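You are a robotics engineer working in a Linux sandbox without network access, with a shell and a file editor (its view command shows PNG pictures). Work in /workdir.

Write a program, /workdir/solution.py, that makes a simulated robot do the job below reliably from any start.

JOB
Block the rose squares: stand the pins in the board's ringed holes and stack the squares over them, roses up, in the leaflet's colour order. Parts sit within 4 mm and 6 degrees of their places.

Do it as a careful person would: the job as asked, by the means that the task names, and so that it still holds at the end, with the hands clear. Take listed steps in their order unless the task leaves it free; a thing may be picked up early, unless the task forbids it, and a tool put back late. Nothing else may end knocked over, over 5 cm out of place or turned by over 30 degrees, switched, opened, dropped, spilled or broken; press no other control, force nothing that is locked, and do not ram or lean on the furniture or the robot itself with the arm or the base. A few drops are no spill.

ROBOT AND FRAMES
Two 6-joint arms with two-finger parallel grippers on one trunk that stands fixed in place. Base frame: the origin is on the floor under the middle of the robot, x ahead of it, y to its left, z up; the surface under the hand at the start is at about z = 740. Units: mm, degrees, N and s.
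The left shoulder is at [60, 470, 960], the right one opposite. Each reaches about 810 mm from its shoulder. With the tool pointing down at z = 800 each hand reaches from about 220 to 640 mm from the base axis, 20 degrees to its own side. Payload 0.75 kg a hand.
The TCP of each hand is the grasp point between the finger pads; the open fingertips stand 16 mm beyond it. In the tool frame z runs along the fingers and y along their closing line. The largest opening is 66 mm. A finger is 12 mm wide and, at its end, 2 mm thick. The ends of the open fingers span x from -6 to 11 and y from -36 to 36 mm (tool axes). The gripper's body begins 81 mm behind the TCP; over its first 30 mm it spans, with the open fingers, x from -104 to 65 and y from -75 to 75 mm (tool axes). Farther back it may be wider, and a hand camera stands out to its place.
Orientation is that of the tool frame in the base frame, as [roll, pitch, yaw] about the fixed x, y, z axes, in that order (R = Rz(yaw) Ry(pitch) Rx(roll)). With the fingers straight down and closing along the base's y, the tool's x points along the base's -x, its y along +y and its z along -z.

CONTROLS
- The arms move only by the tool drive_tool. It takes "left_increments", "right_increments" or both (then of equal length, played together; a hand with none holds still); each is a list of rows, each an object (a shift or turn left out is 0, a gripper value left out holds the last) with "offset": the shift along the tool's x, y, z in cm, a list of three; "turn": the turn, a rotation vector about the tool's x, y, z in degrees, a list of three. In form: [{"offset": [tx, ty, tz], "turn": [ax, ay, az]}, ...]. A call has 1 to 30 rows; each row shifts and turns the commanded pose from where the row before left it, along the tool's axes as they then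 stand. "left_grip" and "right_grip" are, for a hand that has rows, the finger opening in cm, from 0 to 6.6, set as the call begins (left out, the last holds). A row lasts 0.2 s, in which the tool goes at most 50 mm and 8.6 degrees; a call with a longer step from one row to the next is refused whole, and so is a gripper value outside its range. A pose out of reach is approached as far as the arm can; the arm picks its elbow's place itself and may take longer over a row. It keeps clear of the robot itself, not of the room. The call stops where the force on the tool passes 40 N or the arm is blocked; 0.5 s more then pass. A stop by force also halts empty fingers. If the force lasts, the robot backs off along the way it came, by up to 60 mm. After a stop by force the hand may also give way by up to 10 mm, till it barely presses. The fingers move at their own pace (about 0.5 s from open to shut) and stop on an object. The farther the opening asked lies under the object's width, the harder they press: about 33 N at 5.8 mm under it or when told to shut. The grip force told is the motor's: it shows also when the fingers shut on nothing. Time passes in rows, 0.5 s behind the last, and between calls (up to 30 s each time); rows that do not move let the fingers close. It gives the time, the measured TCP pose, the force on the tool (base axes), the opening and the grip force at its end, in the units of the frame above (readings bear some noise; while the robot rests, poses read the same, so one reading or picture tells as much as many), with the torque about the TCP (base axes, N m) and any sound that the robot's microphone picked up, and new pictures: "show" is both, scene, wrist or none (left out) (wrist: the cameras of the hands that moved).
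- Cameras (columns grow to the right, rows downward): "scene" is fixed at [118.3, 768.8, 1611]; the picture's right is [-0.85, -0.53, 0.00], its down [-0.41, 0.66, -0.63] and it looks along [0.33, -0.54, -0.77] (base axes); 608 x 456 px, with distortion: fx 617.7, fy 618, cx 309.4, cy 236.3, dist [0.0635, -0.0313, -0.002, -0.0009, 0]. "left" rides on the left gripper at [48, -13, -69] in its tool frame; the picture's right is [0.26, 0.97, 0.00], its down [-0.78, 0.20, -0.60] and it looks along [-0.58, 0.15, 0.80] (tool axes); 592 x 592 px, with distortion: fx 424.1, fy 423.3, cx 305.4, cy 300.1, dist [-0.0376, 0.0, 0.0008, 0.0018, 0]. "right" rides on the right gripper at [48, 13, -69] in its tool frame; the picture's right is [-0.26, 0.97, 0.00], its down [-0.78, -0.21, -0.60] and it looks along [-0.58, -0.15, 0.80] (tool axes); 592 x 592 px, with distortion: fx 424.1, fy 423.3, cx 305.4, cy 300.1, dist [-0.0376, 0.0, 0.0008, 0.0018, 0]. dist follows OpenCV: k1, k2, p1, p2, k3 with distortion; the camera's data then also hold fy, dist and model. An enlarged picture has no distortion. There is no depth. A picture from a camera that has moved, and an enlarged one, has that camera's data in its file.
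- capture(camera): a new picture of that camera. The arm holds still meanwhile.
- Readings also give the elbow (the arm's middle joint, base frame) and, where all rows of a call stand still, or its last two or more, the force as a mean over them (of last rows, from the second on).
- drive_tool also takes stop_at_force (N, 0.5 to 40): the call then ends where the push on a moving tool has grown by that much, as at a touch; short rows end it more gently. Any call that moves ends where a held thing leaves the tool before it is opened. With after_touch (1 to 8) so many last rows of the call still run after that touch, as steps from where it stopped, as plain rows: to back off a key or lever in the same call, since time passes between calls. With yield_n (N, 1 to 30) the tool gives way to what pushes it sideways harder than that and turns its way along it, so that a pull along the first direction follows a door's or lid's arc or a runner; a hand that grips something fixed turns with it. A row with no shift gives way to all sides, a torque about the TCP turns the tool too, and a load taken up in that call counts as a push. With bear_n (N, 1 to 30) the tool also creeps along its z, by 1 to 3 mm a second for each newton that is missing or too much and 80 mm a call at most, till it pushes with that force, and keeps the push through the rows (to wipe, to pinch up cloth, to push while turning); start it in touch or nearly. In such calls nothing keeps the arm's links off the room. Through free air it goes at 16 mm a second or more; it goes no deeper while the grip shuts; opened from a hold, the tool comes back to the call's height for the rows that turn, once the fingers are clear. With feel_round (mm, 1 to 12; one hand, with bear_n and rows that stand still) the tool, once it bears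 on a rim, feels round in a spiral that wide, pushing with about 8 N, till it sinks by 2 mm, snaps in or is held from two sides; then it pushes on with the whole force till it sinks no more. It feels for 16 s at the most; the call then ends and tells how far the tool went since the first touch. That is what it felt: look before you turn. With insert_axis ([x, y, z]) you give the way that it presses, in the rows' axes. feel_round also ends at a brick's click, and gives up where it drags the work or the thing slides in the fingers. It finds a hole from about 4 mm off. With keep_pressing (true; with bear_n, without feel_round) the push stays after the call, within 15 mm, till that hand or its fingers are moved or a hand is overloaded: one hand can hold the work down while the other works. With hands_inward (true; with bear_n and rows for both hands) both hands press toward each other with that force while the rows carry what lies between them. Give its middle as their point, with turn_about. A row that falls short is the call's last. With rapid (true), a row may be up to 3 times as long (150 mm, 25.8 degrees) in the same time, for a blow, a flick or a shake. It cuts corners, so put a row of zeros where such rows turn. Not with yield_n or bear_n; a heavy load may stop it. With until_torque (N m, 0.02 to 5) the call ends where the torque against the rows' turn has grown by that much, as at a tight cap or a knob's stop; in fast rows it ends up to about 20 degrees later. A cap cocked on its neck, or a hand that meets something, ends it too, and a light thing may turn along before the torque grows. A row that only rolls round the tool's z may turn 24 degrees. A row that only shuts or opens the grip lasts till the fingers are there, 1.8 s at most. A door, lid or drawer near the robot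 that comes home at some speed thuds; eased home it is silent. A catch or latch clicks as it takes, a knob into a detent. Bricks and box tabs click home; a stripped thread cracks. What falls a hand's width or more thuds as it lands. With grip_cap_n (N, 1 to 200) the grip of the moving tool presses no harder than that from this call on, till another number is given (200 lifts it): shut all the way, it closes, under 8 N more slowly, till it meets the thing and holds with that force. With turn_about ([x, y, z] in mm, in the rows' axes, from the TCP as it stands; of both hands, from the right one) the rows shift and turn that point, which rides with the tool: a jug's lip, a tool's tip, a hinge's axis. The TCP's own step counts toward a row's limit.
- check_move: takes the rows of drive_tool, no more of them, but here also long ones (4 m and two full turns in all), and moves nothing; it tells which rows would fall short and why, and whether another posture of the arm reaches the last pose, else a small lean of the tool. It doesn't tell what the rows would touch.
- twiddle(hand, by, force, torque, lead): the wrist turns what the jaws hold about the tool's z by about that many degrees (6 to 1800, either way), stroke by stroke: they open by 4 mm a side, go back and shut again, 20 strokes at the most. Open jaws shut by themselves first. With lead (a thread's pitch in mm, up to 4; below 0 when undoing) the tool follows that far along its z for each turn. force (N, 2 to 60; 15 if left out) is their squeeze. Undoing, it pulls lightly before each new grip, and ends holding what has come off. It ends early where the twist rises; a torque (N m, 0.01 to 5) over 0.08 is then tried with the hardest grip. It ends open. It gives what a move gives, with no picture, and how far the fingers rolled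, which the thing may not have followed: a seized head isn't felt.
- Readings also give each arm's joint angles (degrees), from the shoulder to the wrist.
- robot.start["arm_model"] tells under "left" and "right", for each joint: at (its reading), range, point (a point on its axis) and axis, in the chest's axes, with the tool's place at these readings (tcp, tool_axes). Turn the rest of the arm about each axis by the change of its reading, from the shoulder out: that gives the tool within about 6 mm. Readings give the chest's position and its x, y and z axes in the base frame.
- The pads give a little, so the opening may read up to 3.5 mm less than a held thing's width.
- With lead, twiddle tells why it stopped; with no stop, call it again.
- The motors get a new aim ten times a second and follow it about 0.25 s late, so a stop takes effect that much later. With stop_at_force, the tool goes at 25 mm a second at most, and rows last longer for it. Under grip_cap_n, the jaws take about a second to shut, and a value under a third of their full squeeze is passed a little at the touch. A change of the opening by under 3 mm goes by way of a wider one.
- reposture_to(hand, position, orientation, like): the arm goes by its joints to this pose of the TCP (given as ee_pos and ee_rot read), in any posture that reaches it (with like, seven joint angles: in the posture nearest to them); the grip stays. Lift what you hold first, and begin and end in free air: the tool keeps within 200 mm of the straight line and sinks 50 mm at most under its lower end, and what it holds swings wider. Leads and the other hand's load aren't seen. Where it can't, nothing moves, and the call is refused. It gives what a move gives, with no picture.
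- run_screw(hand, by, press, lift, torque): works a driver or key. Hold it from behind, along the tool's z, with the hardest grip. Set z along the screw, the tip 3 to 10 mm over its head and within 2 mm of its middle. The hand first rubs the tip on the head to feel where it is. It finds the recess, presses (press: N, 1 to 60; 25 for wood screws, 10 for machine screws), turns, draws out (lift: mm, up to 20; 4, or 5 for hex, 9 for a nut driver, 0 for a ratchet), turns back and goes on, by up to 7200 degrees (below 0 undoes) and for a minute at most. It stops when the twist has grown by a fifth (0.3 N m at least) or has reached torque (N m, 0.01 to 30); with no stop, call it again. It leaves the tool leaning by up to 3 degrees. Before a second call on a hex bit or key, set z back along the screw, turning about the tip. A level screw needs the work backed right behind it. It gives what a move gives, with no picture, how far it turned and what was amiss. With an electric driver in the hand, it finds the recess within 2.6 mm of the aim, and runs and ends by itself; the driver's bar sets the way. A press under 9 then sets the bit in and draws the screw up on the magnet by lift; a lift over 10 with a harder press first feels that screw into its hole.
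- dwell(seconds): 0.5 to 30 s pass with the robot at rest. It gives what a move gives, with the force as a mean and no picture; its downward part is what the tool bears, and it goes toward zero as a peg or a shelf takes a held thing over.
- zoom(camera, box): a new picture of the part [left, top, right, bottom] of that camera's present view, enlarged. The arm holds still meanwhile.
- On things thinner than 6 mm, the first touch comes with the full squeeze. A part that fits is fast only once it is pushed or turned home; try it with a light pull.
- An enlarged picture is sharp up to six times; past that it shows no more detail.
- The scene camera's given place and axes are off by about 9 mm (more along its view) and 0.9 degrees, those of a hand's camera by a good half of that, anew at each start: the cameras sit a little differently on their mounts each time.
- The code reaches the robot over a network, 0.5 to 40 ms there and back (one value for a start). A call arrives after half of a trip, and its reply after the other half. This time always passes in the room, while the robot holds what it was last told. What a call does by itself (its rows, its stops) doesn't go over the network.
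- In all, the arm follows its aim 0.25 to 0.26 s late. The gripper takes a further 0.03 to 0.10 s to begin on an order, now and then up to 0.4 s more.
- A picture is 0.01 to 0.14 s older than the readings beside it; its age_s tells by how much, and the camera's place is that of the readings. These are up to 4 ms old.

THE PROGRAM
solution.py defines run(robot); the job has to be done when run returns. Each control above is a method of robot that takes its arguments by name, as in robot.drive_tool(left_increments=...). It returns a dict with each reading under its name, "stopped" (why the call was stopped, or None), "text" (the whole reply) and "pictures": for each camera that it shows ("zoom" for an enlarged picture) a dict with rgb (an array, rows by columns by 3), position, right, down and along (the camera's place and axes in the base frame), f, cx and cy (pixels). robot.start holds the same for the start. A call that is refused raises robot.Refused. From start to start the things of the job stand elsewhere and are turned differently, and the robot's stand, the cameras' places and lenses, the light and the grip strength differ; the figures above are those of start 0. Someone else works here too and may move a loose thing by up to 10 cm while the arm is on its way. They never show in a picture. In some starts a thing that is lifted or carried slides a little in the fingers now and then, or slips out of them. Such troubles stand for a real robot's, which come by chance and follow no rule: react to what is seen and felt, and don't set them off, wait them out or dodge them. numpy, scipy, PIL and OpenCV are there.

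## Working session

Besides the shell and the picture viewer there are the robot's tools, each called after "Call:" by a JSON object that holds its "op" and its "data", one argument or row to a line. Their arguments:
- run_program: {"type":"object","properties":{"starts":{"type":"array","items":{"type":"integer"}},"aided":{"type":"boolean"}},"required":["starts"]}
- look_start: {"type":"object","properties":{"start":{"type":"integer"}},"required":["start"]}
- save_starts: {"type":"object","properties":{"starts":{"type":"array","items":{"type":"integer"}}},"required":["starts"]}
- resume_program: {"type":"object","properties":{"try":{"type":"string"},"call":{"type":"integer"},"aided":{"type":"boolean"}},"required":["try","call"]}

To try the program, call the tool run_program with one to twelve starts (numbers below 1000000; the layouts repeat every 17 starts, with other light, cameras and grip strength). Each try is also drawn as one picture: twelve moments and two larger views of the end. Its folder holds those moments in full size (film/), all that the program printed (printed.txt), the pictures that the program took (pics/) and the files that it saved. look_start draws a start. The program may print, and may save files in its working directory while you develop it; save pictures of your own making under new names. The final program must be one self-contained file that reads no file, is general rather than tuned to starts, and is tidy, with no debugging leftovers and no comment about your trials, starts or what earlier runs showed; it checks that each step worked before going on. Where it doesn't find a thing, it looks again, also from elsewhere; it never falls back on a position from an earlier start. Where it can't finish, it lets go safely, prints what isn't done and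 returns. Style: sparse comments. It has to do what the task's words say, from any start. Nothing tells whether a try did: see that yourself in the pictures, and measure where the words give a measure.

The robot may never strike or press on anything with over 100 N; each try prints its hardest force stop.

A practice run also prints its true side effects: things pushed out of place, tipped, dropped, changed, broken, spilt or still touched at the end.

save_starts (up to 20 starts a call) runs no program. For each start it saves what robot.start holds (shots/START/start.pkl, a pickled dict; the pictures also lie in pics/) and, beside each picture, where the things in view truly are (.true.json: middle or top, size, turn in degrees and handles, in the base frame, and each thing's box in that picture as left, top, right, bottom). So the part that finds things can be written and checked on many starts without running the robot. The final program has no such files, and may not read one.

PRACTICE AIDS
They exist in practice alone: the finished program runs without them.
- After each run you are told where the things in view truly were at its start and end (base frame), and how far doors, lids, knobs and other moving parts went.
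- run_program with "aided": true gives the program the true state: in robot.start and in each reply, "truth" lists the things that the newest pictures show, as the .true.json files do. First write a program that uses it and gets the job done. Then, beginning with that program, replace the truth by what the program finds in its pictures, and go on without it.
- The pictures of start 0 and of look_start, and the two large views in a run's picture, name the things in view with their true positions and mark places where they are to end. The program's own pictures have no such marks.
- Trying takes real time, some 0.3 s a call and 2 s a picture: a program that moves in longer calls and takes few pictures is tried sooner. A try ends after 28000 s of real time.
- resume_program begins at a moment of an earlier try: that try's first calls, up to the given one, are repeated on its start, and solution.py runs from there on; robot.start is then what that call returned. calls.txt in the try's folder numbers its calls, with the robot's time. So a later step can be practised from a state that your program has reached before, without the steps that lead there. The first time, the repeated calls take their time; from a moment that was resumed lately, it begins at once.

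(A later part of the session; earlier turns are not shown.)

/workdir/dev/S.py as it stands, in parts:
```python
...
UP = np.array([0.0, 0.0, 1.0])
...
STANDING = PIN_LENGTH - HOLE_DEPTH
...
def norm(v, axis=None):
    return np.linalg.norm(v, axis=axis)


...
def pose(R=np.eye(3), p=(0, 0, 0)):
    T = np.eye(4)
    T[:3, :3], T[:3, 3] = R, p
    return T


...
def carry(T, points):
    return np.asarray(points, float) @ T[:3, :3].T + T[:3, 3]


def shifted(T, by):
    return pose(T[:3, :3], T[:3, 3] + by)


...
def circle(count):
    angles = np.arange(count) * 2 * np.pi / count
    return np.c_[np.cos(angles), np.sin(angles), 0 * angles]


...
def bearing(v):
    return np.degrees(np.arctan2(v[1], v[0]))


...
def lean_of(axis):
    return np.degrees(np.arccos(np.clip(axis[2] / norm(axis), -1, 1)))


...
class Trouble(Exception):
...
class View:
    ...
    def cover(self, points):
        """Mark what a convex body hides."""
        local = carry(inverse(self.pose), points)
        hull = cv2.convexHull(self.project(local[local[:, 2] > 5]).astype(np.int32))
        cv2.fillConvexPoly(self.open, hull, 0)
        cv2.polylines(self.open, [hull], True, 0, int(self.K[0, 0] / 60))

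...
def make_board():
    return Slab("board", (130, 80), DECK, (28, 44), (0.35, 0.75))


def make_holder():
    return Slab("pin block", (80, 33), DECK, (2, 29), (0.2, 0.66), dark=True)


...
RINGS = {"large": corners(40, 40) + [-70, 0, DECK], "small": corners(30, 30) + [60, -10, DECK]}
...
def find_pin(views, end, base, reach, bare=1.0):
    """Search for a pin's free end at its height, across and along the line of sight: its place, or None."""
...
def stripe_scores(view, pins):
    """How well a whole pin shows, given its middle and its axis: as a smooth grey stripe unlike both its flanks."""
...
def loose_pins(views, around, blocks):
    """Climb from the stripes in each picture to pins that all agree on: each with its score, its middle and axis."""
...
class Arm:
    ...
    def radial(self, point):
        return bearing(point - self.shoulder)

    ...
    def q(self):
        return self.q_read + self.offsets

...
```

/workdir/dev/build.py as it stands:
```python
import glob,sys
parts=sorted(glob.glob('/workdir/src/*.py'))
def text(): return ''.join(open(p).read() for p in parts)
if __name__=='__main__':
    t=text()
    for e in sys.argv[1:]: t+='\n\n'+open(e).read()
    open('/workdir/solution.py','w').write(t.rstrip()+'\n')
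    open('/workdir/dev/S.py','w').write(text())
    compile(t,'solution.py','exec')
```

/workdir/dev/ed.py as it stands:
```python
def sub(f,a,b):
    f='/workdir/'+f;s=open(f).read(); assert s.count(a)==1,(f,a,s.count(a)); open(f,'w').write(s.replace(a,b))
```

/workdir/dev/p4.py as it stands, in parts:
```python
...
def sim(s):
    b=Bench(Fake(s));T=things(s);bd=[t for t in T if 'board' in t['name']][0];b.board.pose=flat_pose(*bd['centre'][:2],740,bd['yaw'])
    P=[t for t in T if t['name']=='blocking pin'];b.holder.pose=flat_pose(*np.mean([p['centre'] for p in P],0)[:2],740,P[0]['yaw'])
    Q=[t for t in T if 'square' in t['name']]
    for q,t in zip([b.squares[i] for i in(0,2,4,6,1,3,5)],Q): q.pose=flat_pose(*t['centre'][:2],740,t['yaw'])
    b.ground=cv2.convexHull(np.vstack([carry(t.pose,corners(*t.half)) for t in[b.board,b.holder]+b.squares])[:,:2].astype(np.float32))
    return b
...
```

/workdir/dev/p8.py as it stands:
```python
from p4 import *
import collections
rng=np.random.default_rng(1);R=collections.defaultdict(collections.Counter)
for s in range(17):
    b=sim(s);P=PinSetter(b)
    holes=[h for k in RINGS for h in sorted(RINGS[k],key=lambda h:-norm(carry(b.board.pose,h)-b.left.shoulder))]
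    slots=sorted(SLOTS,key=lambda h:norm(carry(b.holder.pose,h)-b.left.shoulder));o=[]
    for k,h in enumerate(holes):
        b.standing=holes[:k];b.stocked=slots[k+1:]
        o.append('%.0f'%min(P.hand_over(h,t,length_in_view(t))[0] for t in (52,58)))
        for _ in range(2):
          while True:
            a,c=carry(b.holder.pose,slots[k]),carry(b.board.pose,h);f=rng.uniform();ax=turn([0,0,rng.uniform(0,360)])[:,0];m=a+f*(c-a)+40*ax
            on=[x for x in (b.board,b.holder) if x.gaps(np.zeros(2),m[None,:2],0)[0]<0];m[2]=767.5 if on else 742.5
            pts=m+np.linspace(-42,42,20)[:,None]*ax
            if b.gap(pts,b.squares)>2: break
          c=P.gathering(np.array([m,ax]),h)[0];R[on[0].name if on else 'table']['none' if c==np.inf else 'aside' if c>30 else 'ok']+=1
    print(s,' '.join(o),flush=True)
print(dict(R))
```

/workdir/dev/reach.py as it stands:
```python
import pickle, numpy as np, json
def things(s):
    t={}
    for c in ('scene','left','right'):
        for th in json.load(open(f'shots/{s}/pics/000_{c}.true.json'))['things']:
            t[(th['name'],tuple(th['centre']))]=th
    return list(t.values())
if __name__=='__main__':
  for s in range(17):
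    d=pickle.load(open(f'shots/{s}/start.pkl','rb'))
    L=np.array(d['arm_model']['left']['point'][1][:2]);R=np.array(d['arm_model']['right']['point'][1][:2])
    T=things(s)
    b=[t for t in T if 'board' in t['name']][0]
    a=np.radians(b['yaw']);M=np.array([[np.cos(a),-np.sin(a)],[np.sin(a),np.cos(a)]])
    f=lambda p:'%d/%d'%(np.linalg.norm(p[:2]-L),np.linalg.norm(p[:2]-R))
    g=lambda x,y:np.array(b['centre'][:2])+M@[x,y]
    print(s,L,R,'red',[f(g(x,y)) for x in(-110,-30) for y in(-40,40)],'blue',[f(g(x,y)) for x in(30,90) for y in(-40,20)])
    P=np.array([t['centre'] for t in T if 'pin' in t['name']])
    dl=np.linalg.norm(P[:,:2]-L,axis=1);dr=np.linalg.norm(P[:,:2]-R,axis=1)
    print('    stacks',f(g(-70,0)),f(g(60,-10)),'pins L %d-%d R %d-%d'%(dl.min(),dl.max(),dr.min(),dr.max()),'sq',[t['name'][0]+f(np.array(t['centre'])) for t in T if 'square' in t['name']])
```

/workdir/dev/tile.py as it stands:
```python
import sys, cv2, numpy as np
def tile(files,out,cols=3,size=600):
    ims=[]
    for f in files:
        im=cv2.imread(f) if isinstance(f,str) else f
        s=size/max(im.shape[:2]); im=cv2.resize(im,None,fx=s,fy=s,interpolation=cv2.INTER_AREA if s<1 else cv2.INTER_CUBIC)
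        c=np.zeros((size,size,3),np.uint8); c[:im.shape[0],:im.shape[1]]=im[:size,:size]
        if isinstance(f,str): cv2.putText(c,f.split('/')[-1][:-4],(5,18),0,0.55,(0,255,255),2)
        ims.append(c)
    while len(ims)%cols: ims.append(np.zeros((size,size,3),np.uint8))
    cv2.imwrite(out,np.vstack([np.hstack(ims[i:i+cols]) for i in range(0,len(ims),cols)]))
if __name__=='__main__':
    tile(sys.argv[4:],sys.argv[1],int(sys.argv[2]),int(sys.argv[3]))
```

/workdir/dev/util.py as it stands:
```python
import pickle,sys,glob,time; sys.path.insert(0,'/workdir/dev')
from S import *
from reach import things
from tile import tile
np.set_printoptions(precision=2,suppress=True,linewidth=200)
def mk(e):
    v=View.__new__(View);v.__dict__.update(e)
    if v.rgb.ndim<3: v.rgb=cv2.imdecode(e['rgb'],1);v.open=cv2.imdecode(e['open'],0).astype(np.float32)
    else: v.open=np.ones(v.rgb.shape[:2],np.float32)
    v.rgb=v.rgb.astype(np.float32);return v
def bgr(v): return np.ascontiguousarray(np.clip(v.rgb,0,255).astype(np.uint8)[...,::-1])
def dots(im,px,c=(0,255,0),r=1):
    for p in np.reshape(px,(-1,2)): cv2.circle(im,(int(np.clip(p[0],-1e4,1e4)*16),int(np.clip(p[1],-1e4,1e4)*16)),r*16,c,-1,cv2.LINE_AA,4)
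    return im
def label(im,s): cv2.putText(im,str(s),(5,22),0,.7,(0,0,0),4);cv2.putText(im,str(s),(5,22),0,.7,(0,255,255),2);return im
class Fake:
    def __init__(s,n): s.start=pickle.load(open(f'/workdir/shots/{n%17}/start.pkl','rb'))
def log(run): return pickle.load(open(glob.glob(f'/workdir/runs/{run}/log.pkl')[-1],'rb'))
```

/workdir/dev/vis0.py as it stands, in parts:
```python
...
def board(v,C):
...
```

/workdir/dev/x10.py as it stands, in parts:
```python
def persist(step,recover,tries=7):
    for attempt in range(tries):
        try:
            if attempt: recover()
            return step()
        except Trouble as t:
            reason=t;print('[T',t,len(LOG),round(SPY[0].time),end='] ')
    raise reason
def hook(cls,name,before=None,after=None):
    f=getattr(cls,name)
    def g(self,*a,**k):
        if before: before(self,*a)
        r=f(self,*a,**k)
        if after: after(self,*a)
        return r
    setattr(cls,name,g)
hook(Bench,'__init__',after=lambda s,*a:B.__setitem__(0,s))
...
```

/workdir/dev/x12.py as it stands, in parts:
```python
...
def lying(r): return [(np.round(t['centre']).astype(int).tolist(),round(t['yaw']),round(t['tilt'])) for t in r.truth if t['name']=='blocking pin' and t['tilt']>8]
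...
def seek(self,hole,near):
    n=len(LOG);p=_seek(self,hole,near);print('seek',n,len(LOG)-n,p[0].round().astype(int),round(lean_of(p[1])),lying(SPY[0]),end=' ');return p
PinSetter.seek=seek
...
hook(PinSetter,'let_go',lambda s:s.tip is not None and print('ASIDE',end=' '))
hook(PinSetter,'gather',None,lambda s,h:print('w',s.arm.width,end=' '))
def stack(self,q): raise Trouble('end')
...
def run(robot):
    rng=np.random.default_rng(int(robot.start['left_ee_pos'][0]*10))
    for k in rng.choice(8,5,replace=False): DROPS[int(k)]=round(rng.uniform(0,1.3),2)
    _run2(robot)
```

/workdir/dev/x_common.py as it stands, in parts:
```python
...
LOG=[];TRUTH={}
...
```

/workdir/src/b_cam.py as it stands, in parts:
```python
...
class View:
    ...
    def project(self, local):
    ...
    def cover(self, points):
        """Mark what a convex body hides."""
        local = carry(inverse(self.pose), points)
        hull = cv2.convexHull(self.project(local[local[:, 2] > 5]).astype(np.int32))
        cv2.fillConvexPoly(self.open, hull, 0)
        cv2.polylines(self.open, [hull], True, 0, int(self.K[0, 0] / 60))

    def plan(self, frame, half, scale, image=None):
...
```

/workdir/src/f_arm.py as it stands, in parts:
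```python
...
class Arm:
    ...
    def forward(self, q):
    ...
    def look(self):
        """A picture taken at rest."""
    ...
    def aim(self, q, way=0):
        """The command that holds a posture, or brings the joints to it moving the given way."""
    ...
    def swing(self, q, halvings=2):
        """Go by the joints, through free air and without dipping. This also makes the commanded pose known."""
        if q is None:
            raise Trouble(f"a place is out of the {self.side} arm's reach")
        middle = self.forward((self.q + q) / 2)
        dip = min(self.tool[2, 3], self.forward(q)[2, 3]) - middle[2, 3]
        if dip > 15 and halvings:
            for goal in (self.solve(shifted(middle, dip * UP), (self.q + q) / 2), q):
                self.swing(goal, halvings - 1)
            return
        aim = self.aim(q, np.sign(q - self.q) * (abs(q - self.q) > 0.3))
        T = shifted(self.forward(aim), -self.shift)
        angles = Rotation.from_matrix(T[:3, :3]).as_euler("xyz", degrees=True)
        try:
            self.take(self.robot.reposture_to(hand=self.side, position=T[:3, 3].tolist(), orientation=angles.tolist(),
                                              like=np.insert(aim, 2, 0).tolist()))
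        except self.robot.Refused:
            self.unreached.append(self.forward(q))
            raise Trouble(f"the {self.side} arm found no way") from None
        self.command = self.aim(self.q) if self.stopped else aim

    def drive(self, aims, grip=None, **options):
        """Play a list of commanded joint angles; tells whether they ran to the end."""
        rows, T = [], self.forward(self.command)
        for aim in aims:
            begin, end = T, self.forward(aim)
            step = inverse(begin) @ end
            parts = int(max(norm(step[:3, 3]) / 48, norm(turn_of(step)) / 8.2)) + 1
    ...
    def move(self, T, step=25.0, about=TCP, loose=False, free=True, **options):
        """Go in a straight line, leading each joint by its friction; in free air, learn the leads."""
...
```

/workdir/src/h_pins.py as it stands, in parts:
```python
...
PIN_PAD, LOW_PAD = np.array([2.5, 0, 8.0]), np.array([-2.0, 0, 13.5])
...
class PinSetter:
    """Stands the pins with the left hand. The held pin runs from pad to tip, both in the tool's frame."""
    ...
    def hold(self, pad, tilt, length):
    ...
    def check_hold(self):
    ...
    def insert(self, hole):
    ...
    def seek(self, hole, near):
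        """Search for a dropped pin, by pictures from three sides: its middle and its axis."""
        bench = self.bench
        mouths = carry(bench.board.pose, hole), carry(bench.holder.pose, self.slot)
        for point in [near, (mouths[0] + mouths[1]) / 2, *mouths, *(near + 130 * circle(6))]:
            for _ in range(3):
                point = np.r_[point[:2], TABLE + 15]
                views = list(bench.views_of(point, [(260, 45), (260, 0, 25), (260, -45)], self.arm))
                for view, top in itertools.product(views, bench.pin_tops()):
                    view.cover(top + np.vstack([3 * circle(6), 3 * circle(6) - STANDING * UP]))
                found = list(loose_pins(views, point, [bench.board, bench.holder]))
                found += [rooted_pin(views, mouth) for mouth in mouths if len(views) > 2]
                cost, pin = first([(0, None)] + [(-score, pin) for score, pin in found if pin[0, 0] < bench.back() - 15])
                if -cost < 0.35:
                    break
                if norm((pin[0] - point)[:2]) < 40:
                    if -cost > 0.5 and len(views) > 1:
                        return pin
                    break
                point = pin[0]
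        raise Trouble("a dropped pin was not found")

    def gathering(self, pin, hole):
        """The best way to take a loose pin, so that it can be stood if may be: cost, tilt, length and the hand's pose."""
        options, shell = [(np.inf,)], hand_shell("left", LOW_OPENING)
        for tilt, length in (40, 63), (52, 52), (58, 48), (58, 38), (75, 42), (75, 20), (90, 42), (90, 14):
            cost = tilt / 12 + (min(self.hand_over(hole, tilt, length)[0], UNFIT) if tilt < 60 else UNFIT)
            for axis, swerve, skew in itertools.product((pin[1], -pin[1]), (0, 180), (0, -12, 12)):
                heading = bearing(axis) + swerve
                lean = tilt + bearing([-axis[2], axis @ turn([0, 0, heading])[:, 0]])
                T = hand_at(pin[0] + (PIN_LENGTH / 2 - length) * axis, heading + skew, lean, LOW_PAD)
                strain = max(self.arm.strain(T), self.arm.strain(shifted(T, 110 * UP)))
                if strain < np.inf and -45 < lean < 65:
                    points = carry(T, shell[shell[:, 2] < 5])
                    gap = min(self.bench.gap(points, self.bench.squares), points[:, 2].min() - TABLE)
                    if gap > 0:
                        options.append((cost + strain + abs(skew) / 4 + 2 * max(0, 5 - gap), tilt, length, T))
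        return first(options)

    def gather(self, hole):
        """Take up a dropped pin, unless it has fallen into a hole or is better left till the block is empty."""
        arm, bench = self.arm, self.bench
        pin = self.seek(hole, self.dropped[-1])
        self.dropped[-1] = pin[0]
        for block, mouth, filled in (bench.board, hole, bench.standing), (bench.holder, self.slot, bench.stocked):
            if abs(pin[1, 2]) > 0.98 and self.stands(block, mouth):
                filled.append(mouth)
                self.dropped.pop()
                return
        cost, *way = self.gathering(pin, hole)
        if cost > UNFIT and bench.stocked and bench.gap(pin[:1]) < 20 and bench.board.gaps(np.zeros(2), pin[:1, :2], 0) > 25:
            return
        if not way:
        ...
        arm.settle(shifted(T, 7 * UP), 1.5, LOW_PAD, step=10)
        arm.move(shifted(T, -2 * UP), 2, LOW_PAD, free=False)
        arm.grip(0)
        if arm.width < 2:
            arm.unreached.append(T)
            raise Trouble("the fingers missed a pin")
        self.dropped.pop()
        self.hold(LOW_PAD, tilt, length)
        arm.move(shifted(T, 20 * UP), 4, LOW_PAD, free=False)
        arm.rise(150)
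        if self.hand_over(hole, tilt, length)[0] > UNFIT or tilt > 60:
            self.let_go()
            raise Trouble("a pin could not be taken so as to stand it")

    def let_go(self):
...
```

View /workdir/dev/t.png

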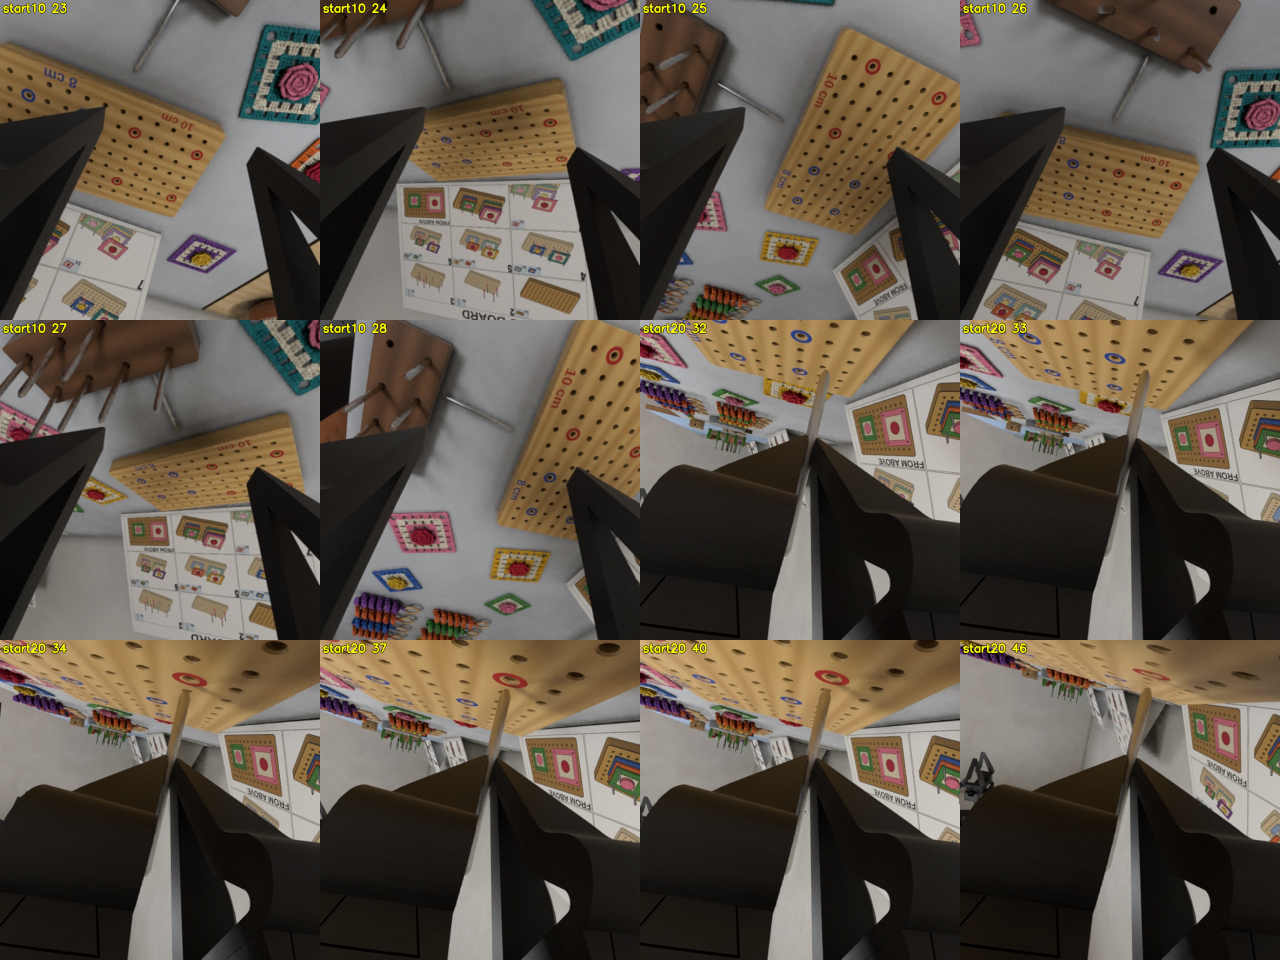

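```bash
cd /workdir && cat > dev/t_seek.py <<'E'
from util import *
for run,ids in eval(sys.argv[1]):
    L=log(run)
    for i in ids:
        V=[mk(e) for e in L[i:i+3]];e=L[i];b=make_board();b.pose=e['board'];h=make_holder();h.pose=e['holder']
        tr=[t for t in e['truth'] if t['name']=='blocking pin']
        for t in tr:
            if t['tilt']<8:
                for v in V: v.cover(np.array(t['centre'])+42*UP+np.vstack([3*circle(6),3*circle(6)-STANDING*UP]))
        c=[t['centre'] for t in tr if 8<t['tilt']<170];c=np.array(c[0]) if c else np.zeros(3)
        pt=V[0].eye+(V[0].pose[:3,:3]@[0,-.26,.966])*260
        f=sorted(loose_pins(V,pt,[b,h]),key=lambda o:-o[0]);print(run,i,c,pt.round())
        seen=[]
        for s,p in f:
            if all(norm(p[0]-q)>15 for q in seen) and len(seen)<3: seen.append(p[0]);print('   %.2f'%s,p[0].round(),p[1].round(2),np.array([stripe_scores(v,p[None])[0] for v in V]).round(2))
E
python3 dev/t_seek.py "[('033_start10',[23,26,29]),('033_start7',[83,86])]"
```

```text
033_start10 23 [393. 215. 742.] [442. 249. 755.]
   0.51 [396. 209. 740.] [ 1.   -0.07  0.02] [0.58 0.54 0.6 ]
   0.33 [672. 285. 743.] [0.23 0.97 0.  ] [0.34 0.56 0.09]
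   0.23 [378. 358. 743.] [-0.4   0.92  0.  ] [ 0.44  0.26 -0.  ]
033_start10 26 [393. 215. 742.] [398. 208. 756.]
   0.45 [392. 209. 740.] [-1.    0.05 -0.  ] [0.65 0.28 0.59]
   0.31 [360.  46. 743.] [-0.41  0.91 -0.04] [0.   0.86 0.13]
   0.28 [368.  83. 743.] [-0.5   0.86  0.02] [-0.01  0.87  0.  ]
033_start10 29 [393. 215. 742.] [429. 247. 754.]
   0.48 [392. 209. 740.] [ 1.   -0.06 -0.  ] [0.54 0.48 0.59]
   0.23 [370. 347. 745.] [ 0.9   0.43 -0.09] [0.44 0.37 0.  ]
   0.22 [343. 220. 743.] [ 0.  1. -0.] [0.24 0.   0.43]
033_start7 83 [0. 0. 0.] [364. 159. 757.]
   0.33 [409.  46. 743.] [-0.67  0.75  0.  ] [0.   0.99 0.  ]
   0.31 [314.  80. 759.] [0.13 0.91 0.4 ] [-0.   -0.    0.93]
   0.29 [425. 112. 767.] [-0.79  0.62 -0.01] [ 0.    0.88 -0.01]
033_start7 86 [0. 0. 0.] [391. 166. 754.]
   0.29 [401. 127. 768.] [-0.76  0.65 -0.  ] [0.01 0.84 0.03]
   0.27 [404. 162. 768.] [-0.83  0.55 -0.  ] [0.   0.78 0.04]
   0.24 [484.  34. 743.] [-0.45  0.89  0.  ] [0.   0.   0.71]
```

```bash
cd /workdir && python3 - <<'E'
import sys; sys.path.insert(0,'dev')
from ed import sub
sub('src/b_cam.py','''        hull = cv2.convexHull(self.project(local[local[:, 2] > 5]).astype(np.int32))
        cv2.fillConvexPoly(self.open, hull, 0)
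        cv2.polylines(self.open, [hull], True, 0, int(self.K[0, 0] / 60))
''','''        if (local[:, 2] > 5).any():
            hull = cv2.convexHull(self.project(local[local[:, 2] > 5]).astype(np.int32))
            cv2.fillConvexPoly(self.open, hull, 0)
            cv2.polylines(self.open, [hull], True, 0, int(self.K[0, 0] / 60))
''')
sub('src/f_arm.py','''        except self.robot.Refused:
            self.unreached.append(self.forward(q))
            raise Trouble(f"the {self.side} arm found no way") from None
        self.command = self.aim(self.q) if self.stopped else aim
''','''            self.command = self.aim(self.q) if self.stopped else aim
        except self.robot.Refused:
            if self.loaded:
                self.drive([self.aim(each) for each in np.linspace(self.q, q, int(abs(q - self.q).max() / 4) + 2)])
            if norm((self.tool - self.forward(q))[:3, 3]) > 25 or not self.loaded:
                self.unreached.append(self.forward(q))
                raise Trouble(f"the {self.side} arm found no way") from None
''')
sub('src/h_pins.py','''                if -cost < 0.35:
                    break
                if norm((pin[0] - point)[:2]) < 40:
                    if -cost > 0.5 and len(views) > 1:
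                        return pin
                    break
                point = pin[0]
        raise Trouble("a dropped pin was not found")
''','''                if -cost < 0.35:
                    break
                if norm((pin[0] - point)[:2]) < 40:
                    if -cost > 0.4 and len(views) > 2 or -cost > 0.55 and len(views) > 1:
                        return pin
                    break
                point = pin[0]
        return None
''')
sub('src/h_pins.py','''three sides: its middle and its axis."""''','''three sides: its middle and its axis, or None."""''')
sub('src/h_pins.py','''        self.dropped[-1] = pin[0]
''','''        if pin is None and bench.stocked:
            return
        if pin is None:
            raise Trouble("a dropped pin was not found")
        self.dropped[-1] = pin[0]
''')
sub('src/h_pins.py','''        arm.move(shifted(T, 20 * UP), 4, LOW_PAD, free=False)
''','''        arm.move(shifted(T, 20 * UP), 4, LOW_PAD, free=False)
        self.check_hold()
        found = find_pin([arm.look()], *carry(arm.tool, [self.tip, self.pad]), (3, 12))
        if found is not None and abs(pin[1, 2]) < 0.3:
            self.hold(LOW_PAD, tilt, norm(found - carry(arm.tool, LOW_PAD)))
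''')
sub('dev/x12.py',"print('seek',n,len(LOG)-n,p[0].round().astype(int),round(lean_of(p[1])),lying(SPY[0]),end=' ')","print('seek',n,len(LOG)-n,None if p is None else (p[0].round().astype(int).tolist(),round(lean_of(p[1]))),lying(SPY[0]),end=' ')")
sub('dev/x12.py',"print('w',s.arm.width,end=' ')","print('w',s.arm.width,s.tip is not None and round(norm(s.tip-s.pad)),end=' ')")
sub('dev/x12.py',"rng.choice(8,5,replace=False)","rng.choice(8,3,replace=False)")
sub('dev/x12.py',"rng.uniform(0,1.3)","rng.uniform(0.2,1.3)")
E
python3 dev/build.py dev/x_common.py dev/x10.py dev/x12.py
```

```text
(no output)
```

Call:
{"op": "run_program", "data": {
  "starts": [20,21,22,25],
  "aided": true
}}

```text
start 20: the program ran to its end; ended at 695 s after 550 calls; force stops 0; side effects: none; picture: runs/034_start20/film.png
truly, at the start (base frame, mm): blocking board middle [535.0, 111.0, 752.0], turned -74.0 degrees; blocking pin middle [310.0, 141.0, 789.0], turned -78.0 degrees; blocking pin middle [346.0, 149.0, 789.0], turned -78.0 degrees; blocking pin middle [319.0, 102.0, 789.0], turned -78.0 degrees; blocking pin middle [354.0, 109.0, 789.0], turned -78.0 degrees; large rose square middle [356.0, 358.0, 747.0], turned -75.0 degrees; large rose square middle [610.0, -121.0, 747.0], turned -173.0 degrees; large rose square middle [559.0, 349.0, 747.0], turned 18.0 degrees; large rose square middle [388.0, -119.0, 747.0], turned 97.0 degrees; blocking pin middle [327.0, 63.0, 789.0], turned -78.0 degrees; blocking pin middle [362.0, 70.0, 789.0], turned -78.0 degrees; blocking pin middle [335.0, 24.0, 789.0], turned -78.0 degrees; blocking pin middle [370.0, 31.0, 789.0], turned -78.0 degrees; small rose square middle [360.0, -262.0, 747.0],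 turned -164.0 degrees; small rose square middle [446.0, 506.0, 747.0], turned 27.0 degrees; small rose square middle [519.0, -282.0, 747.0], turned 72.0 degrees
truly, at the end (base frame, mm): blocking board middle [535.0, 111.0, 752.0], turned -74.0 degrees; blocking pin middle [565.0, 150.0, 789.0], turned -56.0 degrees; blocking pin middle [488.0, 128.0, 789.0], turned -175.0 degrees; blocking pin middle [543.0, 228.0, 789.0], turned -45.0 degrees; blocking pin middle [466.0, 206.0, 789.0], turned -61.0 degrees; large rose square middle [356.0, 358.0, 747.0], turned -75.0 degrees; large rose square middle [610.0, -121.0, 747.0], turned -173.0 degrees; large rose square middle [559.0, 349.0, 747.0], turned 18.0 degrees; blocking pin middle [579.0, 30.0, 789.0], turned 154.0 degrees; blocking pin middle [521.0, 13.0, 789.0], turned -163.0 degrees; blocking pin middle [562.0, 87.0, 789.0], turned -57.0 degrees; blocking pin middle [504.0, 71.0, 789.0], turned -62.0 degrees; small rose square middle [360.0, -262.0, 747.0], turned -164.0 degrees; small rose square middle [446.0, 506.0, 747.0], turned 27.0 degrees; small rose square middle [519.0, -282.0, 747.0], turned 72.0 degrees; mobile spiral middle [369.0, -448.0, 754.0], turned -90.0 degrees
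1 
DROP 1 0.97 [T a pin slipped out of the fingers 32 148] seek 33 6 ([497, 164, 768], 91) [([501, 168, 767], -24, 90)] way [15.0, 52.0, 52.0] w 3.6 50 1 1 1 
DROP 4 0.68 [T a pin slipped out of the fingers 61 337] seek 62 6 ([432, 54, 740], 90) [([435, 54, 742], 22, 90)] way [30.0, 58.0, 38.0] [T the left hand did not get to its place 68 374] seek 69 3 ([431, 54, 741], 90) [([435, 54, 742], 22, 90)] way [44.0, 90.0, 14.0] ASIDE [T a pin could not be taken so as to stand it 73 418] seek 74 3 ([469, 419, 741], 90) [([472, 422, 742], -77, 90)] way [9.0, 52.0, 52.0] w 3.6 53 1 
DROP 5 0.28 [T a pin slipped out of the fingers 85 505] seek 86 3 ([407, 13, 740], 90) [([411, 14, 742], -28, 90)] way [19.0, 58.0, 48.0] w 3.4 48 4 1 1 [T end 117 691] [T end 117 691] [T end 117 691] [T end 117 691] [T end 117 691] [T end 117 691] [T end 117 691] Not done, as end: 0 pins to stand; to stack: teal square, blue square, yellow square, orange square, purple square, green square, pink square.
117 694

start 21: the program ran to its end; ended at 2931 s after 2077 calls; force stops 0; side effects: none; picture: runs/034_start21/film.png
truly, at the start (base frame, mm): blocking board middle [582.0, 178.0, 752.0], turned -84.0 degrees; blocking pin middle [356.0, 182.0, 789.0], turned -83.0 degrees; blocking pin middle [392.0, 187.0, 789.0], turned -83.0 degrees; blocking pin middle [361.0, 142.0, 789.0], turned -83.0 degrees; blocking pin middle [397.0, 147.0, 789.0], turned -83.0 degrees; large rose square middle [494.0, 412.0, 747.0], turned -86.0 degrees; large rose square middle [605.0, -42.0, 747.0], turned -80.0 degrees; large rose square middle [634.0, 395.0, 747.0], turned -107.0 degrees; large rose square middle [405.0, -36.0, 747.0], turned -98.0 degrees; blocking pin middle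 [367.0, 103.0, 789.0], turned -83.0 degrees; blocking pin middle [402.0, 107.0, 789.0], turned -83.0 degrees; blocking pin middle [372.0, 63.0, 789.0], turned -83.0 degrees; blocking pin middle [407.0, 68.0, 789.0], turned -83.0 degrees; small rose square middle [457.0, -197.0, 747.0], turned -129.0 degrees; small rose square middle [365.0, 452.0, 747.0], turned 178.0 degrees; small rose square middle [678.0, -234.0, 747.0], turned 73.0 degrees
truly, at the end (base frame, mm): blocking board middle [582.0, 178.0, 752.0], turned -84.0 degrees; blocking pin middle [709.0, 231.0, 742.0], turned -149.0 degrees; blocking pin middle [618.0, 212.0, 789.0], turned -73.0 degrees; blocking pin middle [609.0, 292.0, 790.0], turned -59.0 degrees; blocking pin middle [538.0, 204.0, 789.0], turned -72.0 degrees; large rose square middle [494.0, 412.0, 747.0], turned -86.0 degrees; large rose square middle [605.0, -42.0, 747.0], turned -80.0 degrees; large rose square middle [634.0, 395.0, 747.0], turned -107.0 degrees; large rose square middle [405.0, -36.0, 747.0], turned -98.0 degrees; blocking pin middle [530.0, 283.0, 789.0], turned -61.0 degrees; blocking pin middle [610.0, 91.0, 790.0], turned -80.0 degrees; blocking pin middle [605.0, 150.0, 789.0], turned -179.0 degrees; blocking pin middle [552.0, 85.0, 790.0], turned -69.0 degrees; small rose square middle [457.0, -197.0, 747.0], turned -129.0 degrees; small rose square middle [365.0, 452.0, 747.0], turned 178.0 degrees; small rose square middle [678.0, -234.0, 747.0], turned 73.0 degrees

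DROP 0 1.29 [T a pin slipped out of the fingers 22 100] seek 23 39 None [([709, 231, 742], -149, 90)] w 65.5 False 1 seek 69 42 None [([709, 231, 742], -149, 90)] w 65.6 False 1 seek 118 36 None [([709, 231, 742], -149, 90)] w 65.8 False 1 seek 161 36 None [([709, 231, 742], -149, 90)] w 65.8 False 1 seek 204 36 None [([709, 231, 742], -149, 90)] w 66.0 False 1 seek 247 42 None [([709, 231, 742], -149, 90)] w 65.8 False 
DROP 5 0.53 [T a pin slipped out of the fingers 292 1323] seek 293 6 ([476, 151, 739], 93) [([709, 231, 742], -149, 90), ([471, 145, 742], -151, 90)] way [21.0, 58.0, 38.0] w 3.7 33 2 seek 307 36 None [([709, 231, 742], -149, 90)] w 66.0 False 
DROP 6 1.01 [T a pin slipped out of the fingers 346 1598] seek 347 3 ([567, 96, 799], 19) [([709, 231, 742], -149, 90), ([563, 88, 801], -30, 19)] way [13.0, 40.0, 63.0] w 3.3 63 1 seek 355 45 None [([709, 231, 742], -149, 90)] [T a dropped pin was not found 400 1866] seek 401 36 None [([709, 231, 742], -149, 90)] [T a dropped pin was not found 437 2040] seek 438 39 None [([709, 231, 742], -149, 90)] [T a dropped pin was not found 477 2238] seek 478 36 None [([709, 231, 742], -149, 90)] [T a dropped pin was not found 514 2394] seek 515 39 None [([709, 231, 742], -149, 90)] [T a dropped pin was not found 554 2567] seek 555 36 None [([709, 231, 742], -149, 90)] [T a dropped pin was not found 591 2763] seek 592 36 None [([709, 231, 742], -149, 90)] [T a dropped pin was not found 628 2925] Not done, as a dropped pin was not found: 1 pins to stand; to stack: teal square, blue square, yellow square, orange square, purple square, green square, pink square.
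628 2931

start 22: the program crashed; ended at 518 s after 431 calls; force stops 0; side effects: blocking pin7 is still touched; picture: runs/034_start22/film.png
truly, at the start (base frame, mm): blocking board middle [587.0, 150.0, 752.0], turned -96.0 degrees; blocking pin middle [385.0, 215.0, 789.0], turned -75.0 degrees; blocking pin middle [419.0, 224.0, 789.0], turned -75.0 degrees; blocking pin middle [395.0, 176.0, 789.0], turned -75.0 degrees; blocking pin middle [430.0, 185.0, 789.0], turned -75.0 degrees; large rose square middle [362.0, 370.0, 747.0], turned -176.0 degrees; large rose square middle [594.0, -82.0, 747.0], turned -94.0 degrees; large rose square middle [615.0, 364.0, 747.0], turned -81.0 degrees; large rose square middle [404.0, 9.0, 747.0], turned 89.0 degrees; blocking pin middle [405.0, 137.0, 789.0], turned -75.0 degrees; blocking pin middle [440.0, 146.0, 789.0], turned -75.0 degrees; blocking pin middle [415.0, 98.0, 789.0], turned -75.0 degrees; blocking pin middle [450.0, 107.0, 789.0], turned -75.0 degrees; small rose square middle [383.0, -113.0, 747.0], turned -4.0 degrees; small rose square middle [494.0, 486.0, 747.0], turned -167.0 degrees; small rose square middle [474.0, -238.0, 747.0], turned -130.0 degrees
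truly, at the end (base frame, mm): blocking board middle [587.0, 150.0, 752.0], turned -96.0 degrees; blocking pin middle [629.0, 176.0, 789.0], turned -70.0 degrees; blocking pin middle [638.0, 255.0, 789.0], turned -61.0 degrees; blocking pin middle [550.0, 185.0, 790.0], turned -75.0 degrees; blocking pin middle [559.0, 264.0, 789.0], turned -63.0 degrees; large rose square middle [362.0, 370.0, 747.0], turned -176.0 degrees; large rose square middle [594.0, -82.0, 747.0], turned -94.0 degrees; large rose square middle [615.0, 364.0, 747.0], turned -81.0 degrees; large rose square middle [404.0, 9.0, 747.0], turned 89.0 degrees; blocking pin middle [597.0, 58.0, 789.0], turned -71.0 degrees; blocking pin middle [604.0, 118.0, 790.0], turned -104.0 degrees; blocking pin middle [317.0, 482.0, 1008.0], turned -120.0 degrees; blocking pin middle [451.0, 110.0, 788.0], turned -76.0 degrees; small rose square middle [383.0, -113.0, 747.0], turned -4.0 degrees; small rose square middle [494.0, 486.0, 747.0], turned -167.0 degrees; small rose square middle [474.0, -238.0, 747.0], turned -130.0 degrees
90)] way [20.0, 52.0, 52.0] w 3.8 43 [T a pin did not go into its hole 91 510] 92 517
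Traceback (most recent call last):
  File "solution.py", line 1872, in f
    try: o=getattr(s.r,k)(**kw)
           ~~~~~~~~~~~~~~^^^^^^
Refused: it found no way there; nothing moved

During handling of the above exception, another exception occurred:

Traceback (most recent call last):
  File "solution.py", line 1983, in run
    _run2(robot)
    ~~~~~^^^^^^^
  File "solution.py", line 1950, in run
    try: _run(robot)
         ~~~~^^^^^^^
  File "solution.py", line 1847, in run
    persist(lambda: setter.stand(hole), setter.recover)
    ~~~~~~~^^^^^^^^^^^^^^^^^^^^^^^^^^^^^^^^^^^^^^^^^^^^
  File "solution.py", line 1930, in persist
    return step()
  File "solution.py", line 1847, in <lambda>
    persist(lambda: setter.stand(hole), setter.recover)
                    ~~~~~~~~~~~~^^^^^^
  File "solution.py", line 1938, in g
    r=f(self,*a,**k)
  File "solution.py", line 1419, in stand
    self.insert(hole)
    ~~~~~~~~~~~^^^^^^
  File "solution.py", line 1965, in insert
    _ins(self,hole)
    ~~~~^^^^^^^^^^^
  File "solution.py", line 1277, in insert
    arm.travel(arm.posture(shifted(hand, 140 * UP)))
    ~~~~~~~~~~^^^^^^^^^^^^^^^^^^^^^^^^^^^^^^^^^^^^^^
  File "solution.py", line 915, in travel
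    self.swing(q)
    ~~~~~~~~~~^^^
  File "solution.py", line 842, in swing
    self.take(self.robot.reposture_to(hand=self.side, position=T[:3, 3].tolist(), orientation=angles.tolist(),
              ~~~~~~~~~~~~~~~~~~~~~~~^^^^^^^^^^^^^^^^^^^^^^^^^^^^^^^^^^^^^^^^^^^^^^^^^^^^^^^^^^^^^^^^^^^^^^^^^
  File "solution.py", line 1873, in f
    except s.Refused as e: print('REFUSED',k,str(e)[:200],np.round(kw.get('like',[])),s.last[kw.get('hand','left')+'_joint angles']);raise
                                                                                      ~~~~~~^^^^^^^^^^^^^^^^^^^^^^^^^^^^^^^^^^^^^^^
KeyError: 'left_joint angles'

start 25: the program ran to its end; ended at 372 s after 308 calls; force stops 0; side effects: none; picture: runs/034_start25/film.png
truly, at the start (base frame, mm): blocking board middle [556.0, 157.0, 752.0], turned -89.0 degrees; blocking pin middle [384.0, 266.0, 789.0], turned -108.0 degrees; blocking pin middle [418.0, 255.0, 789.0], turned -108.0 degrees; blocking pin middle [372.0, 228.0, 789.0], turned -108.0 degrees; blocking pin middle [406.0, 217.0, 789.0], turned -108.0 degrees; large rose square middle [369.0, 378.0, 747.0], turned -67.0 degrees; large rose square middle [563.0, -113.0, 747.0], turned -71.0 degrees; large rose square middle [522.0, 443.0, 747.0], turned -168.0 degrees; large rose square middle [379.0, -99.0, 747.0], turned -128.0 degrees; blocking pin middle [359.0, 190.0, 789.0], turned -108.0 degrees; blocking pin middle [393.0, 179.0, 789.0], turned -108.0 degrees; blocking pin middle [347.0, 152.0, 789.0], turned -108.0 degrees; blocking pin middle [381.0, 141.0, 789.0], turned -108.0 degrees; small rose square middle [363.0, -240.0, 747.0], turned 86.0 degrees; small rose square middle [354.0, 512.0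, 747.0], turned 158.0 degrees; small rose square middle [468.0, -237.0, 747.0], turned -85.0 degrees
truly, at the end (base frame, mm): blocking board middle [556.0, 157.0, 752.0], turned -89.0 degrees; blocking pin middle [595.0, 188.0, 789.0], turned -103.0 degrees; blocking pin middle [513.0, 266.0, 789.0], turned -100.0 degrees; blocking pin middle [593.0, 267.0, 789.0], turned -94.0 degrees; large rose square middle [369.0, 378.0, 747.0], turned -67.0 degrees; large rose square middle [563.0, -113.0, 747.0], turned -71.0 degrees; large rose square middle [522.0, 443.0, 747.0], turned -168.0 degrees; large rose square middle [379.0, -99.0, 747.0], turned -128.0 degrees; blocking pin middle [516.0, 185.0, 790.0], turned -103.0 degrees; blocking pin middle [601.0, 106.0, 767.0], turned 154.0 degrees; small rose square middle [363.0, -240.0, 747.0], turned 86.0 degrees; small rose square middle [354.0, 512.0, 747.0], turned 158.0 degrees; small rose square middle [468.0, -237.0, 747.0], turned -85.0 degrees; mobile spiral middle [369.0, -464.0, 754.0], turned -90.0 degrees; mobile spiral middle [369.0, -530.0, 754.0], turned -90.0 degrees; mobile spiral middle [369.0, -398.0, 754.0], turned -90.0 degrees
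1 1 1 1 
DROP 4 1.14 [T a pin slipped out of the fingers 50 274] seek 51 6 ([612, 111, 767], 90) [([601, 106, 767], 154, 90)] way None [T there is no way to take up a dropped pin 57 298] seek 58 3 ([612, 113, 767], 89) [([601, 106, 767], 154, 90)] way None [T there is no way to take up a dropped pin 61 312] seek 62 3 ([612, 113, 767], 89) [([601, 106, 767], 154, 90)] way None [T there is no way to take up a dropped pin 65 325] seek 66 3 ([612, 113, 767], 89) [([601, 106, 767], 154, 90)] way None [T there is no way to take up a dropped pin 69 339] seek 70 3 ([612, 113, 767], 88) [([601, 106, 767], 154, 90)] way None [T there is no way to take up a dropped pin 73 353] seek 74 3 ([612, 111, 768], 90) [([601, 106, 767], 154, 90)] way None [T there is no way to take up a dropped pin 77 367] Not done, as there is no way to take up a dropped pin: 4 pins to stand; to stack: teal square, blue square, yellow square, orange square, purple square, green square, pink square.
77 372
```

```bash
cd /workdir && python3 - <<'E'
import sys; sys.path.insert(0,'dev')
from ed import sub
sub('dev/x_common.py',"s.last[kw.get('hand','left')+'_joint angles']","getattr(B[0],kw.get('hand','left')).q.round()")
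sub('src/h_pins.py',"(75, 42), (75, 20), (90, 42), (90, 14):","(75, 42), (75, 20), (90, 42), (90, 14), (110, 42), (125, 42):")
E
python3 dev/build.py; cat > dev/p10.py <<'E'
from p4 import *
L=log('034_start25');e=L[60];b=sim(25);b.board.pose=e['board'];b.holder.pose=e['holder'];b.standing=list(RINGS['large']);b.stocked=b.stocked[:3]
V=[mk(x) for x in L[58:61]]
s,pin=max(loose_pins(V,np.array([612,113,755.]),[b.board,b.holder]),key=lambda o:o[0]);print(s,pin,b.left.radial(pin[0]),bearing(pin[1]))
p=PinSetter(b);print(p.gathering(pin,RINGS['small'][0])[:3])
E
python3 dev/p10.py; head -c 1500 runs/034_start22/printed.txt; cat dev/p8.py
```

```text
1 1 1 1 1 
DROP 5 1.22 [T a pin slipped out of the fingers 57 326] seek 58 3 ([592, 100, 802], 4) [] w 65.9 False 0 
DROP 6 0.27 [T a pin slipped out of the fingers 65 367] seek 66 6 ([368, 64, 742], 93) [([383, 76, 742], 69, 90)] way [20.0, 52.0, 52.0] w 3.8 43 [T a pin did not go into its hole 91 510] 92 517
Traceback (most recent call last):
  File "solution.py", line 1872, in f
    try: o=getattr(s.r,k)(**kw)
           ~~~~~~~~~~~~~~^^^^^^
Refused: it found no way there; nothing moved

During handling of the above exception, another exception occurred:

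Traceback (most recent call last):
  File "solution.py", line 1983, in run
    _run2(robot)
    ~~~~~^^^^^^^
  File "solution.py", line 1950, in run
    try: _run(robot)
         ~~~~^^^^^^^
  File "solution.py", line 1847, in run
    persist(lambda: setter.stand(hole), setter.recover)
    ~~~~~~~^^^^^^^^^^^^^^^^^^^^^^^^^^^^^^^^^^^^^^^^^^^^
  File "solution.py", line 1930, in persist
    return step()
  File "solution.py", line 1847, in <lambda>
    persist(lambda: setter.stand(hole), setter.recover)
import collections
rng=np.random.default_rng(1);R=collections.defaultdict(collections.Counter)
for s in range(17):
    b=sim(s);P=PinSetter(b)
    holes=[h for k in RINGS for h in sorted(RINGS[k],key=lambda h:-norm(carry(b.board.pose,h)-b.left.shoulder))]
    slots=sorted(SLOTS,key=lambda h:norm(carry(b.holder.pose,h)-b.left.shoulder));o=[]
    for k,h in enumerate(holes):
        b.standing=holes[:k];b.stocked=slots[k+1:]
        o.append('%.0f'%min(P.hand_over(h,t,length_in_view(t))[0] for t in (52,58)))
        for _ in range(2):
          while True:
            a,c=carry(b.holder.pose,slots[k]),carry(b.board.pose,h);f=rng.uniform();ax=turn([0,0,rng.uniform(0,360)])[:,0];m=a+f*(c-a)+40*ax
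            on=[x for x in (b.board,b.holder) if x.gaps(np.zeros(2),m[None,:2],0)[0]<0];m[2]=767.5 if on else 742.5
            pts=m+np.linspace(-42,42,20)[:,None]*ax
            if b.gap(pts,b.squares)>2: break
          c=P.gathering(np.array([m,ax]),h)[0];R[on[0].name if on else 'table']['none' if c==np.inf else 'aside' if c>30 else 'ok']+=1
    print(s,' '.join(o),flush=True)
print(dict(R))Traceback (most recent call last):
  File "/workdir/dev/p10.py", line 2, in <module>
    L=log('034_start25');e=L[60];b=sim(25);b.board.pose=e['board'];b.holder.pose=e['holder'];b.standing=list(RINGS['large']);b.stocked=b.stocked[:3]
                                   ~~~^^^^
  File "/workdir/dev/p4.py", line 3, in sim
    b=Bench(Fake(s));T=things(s);bd=[t for t in T if 'board' in t['name']][0];b.board.pose=flat_pose(*bd['centre'][:2],740,bd['yaw'])
                       ~~~~~~^^^
  File "/workdir/dev/reach.py", line 5, in things
    for th in json.load(open(f'shots/{s}/pics/000_{c}.true.json'))['things']:
                        ~~~~^^^^^^^^^^^^^^^^^^^^^^^^^^^^^^^^^^^^^
FileNotFoundError: [Errno 2] No such file or directory: 'shots/25/pics/000_scene.true.json'
```

```bash
cd /workdir && sed -i 's/sim(25)/sim(8)/' dev/p10.py && python3 dev/p10.py
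```

```text
0.9223870005325518 [[612.33 113.14 767.44]
 [  0.43   0.9    0.02]] -32.870938527526995 64.49510074272304
(inf,)
```

```bash
cd /workdir && python3 dev/build.py dev/x_common.py dev/x10.py
```

```text
(no output)
```

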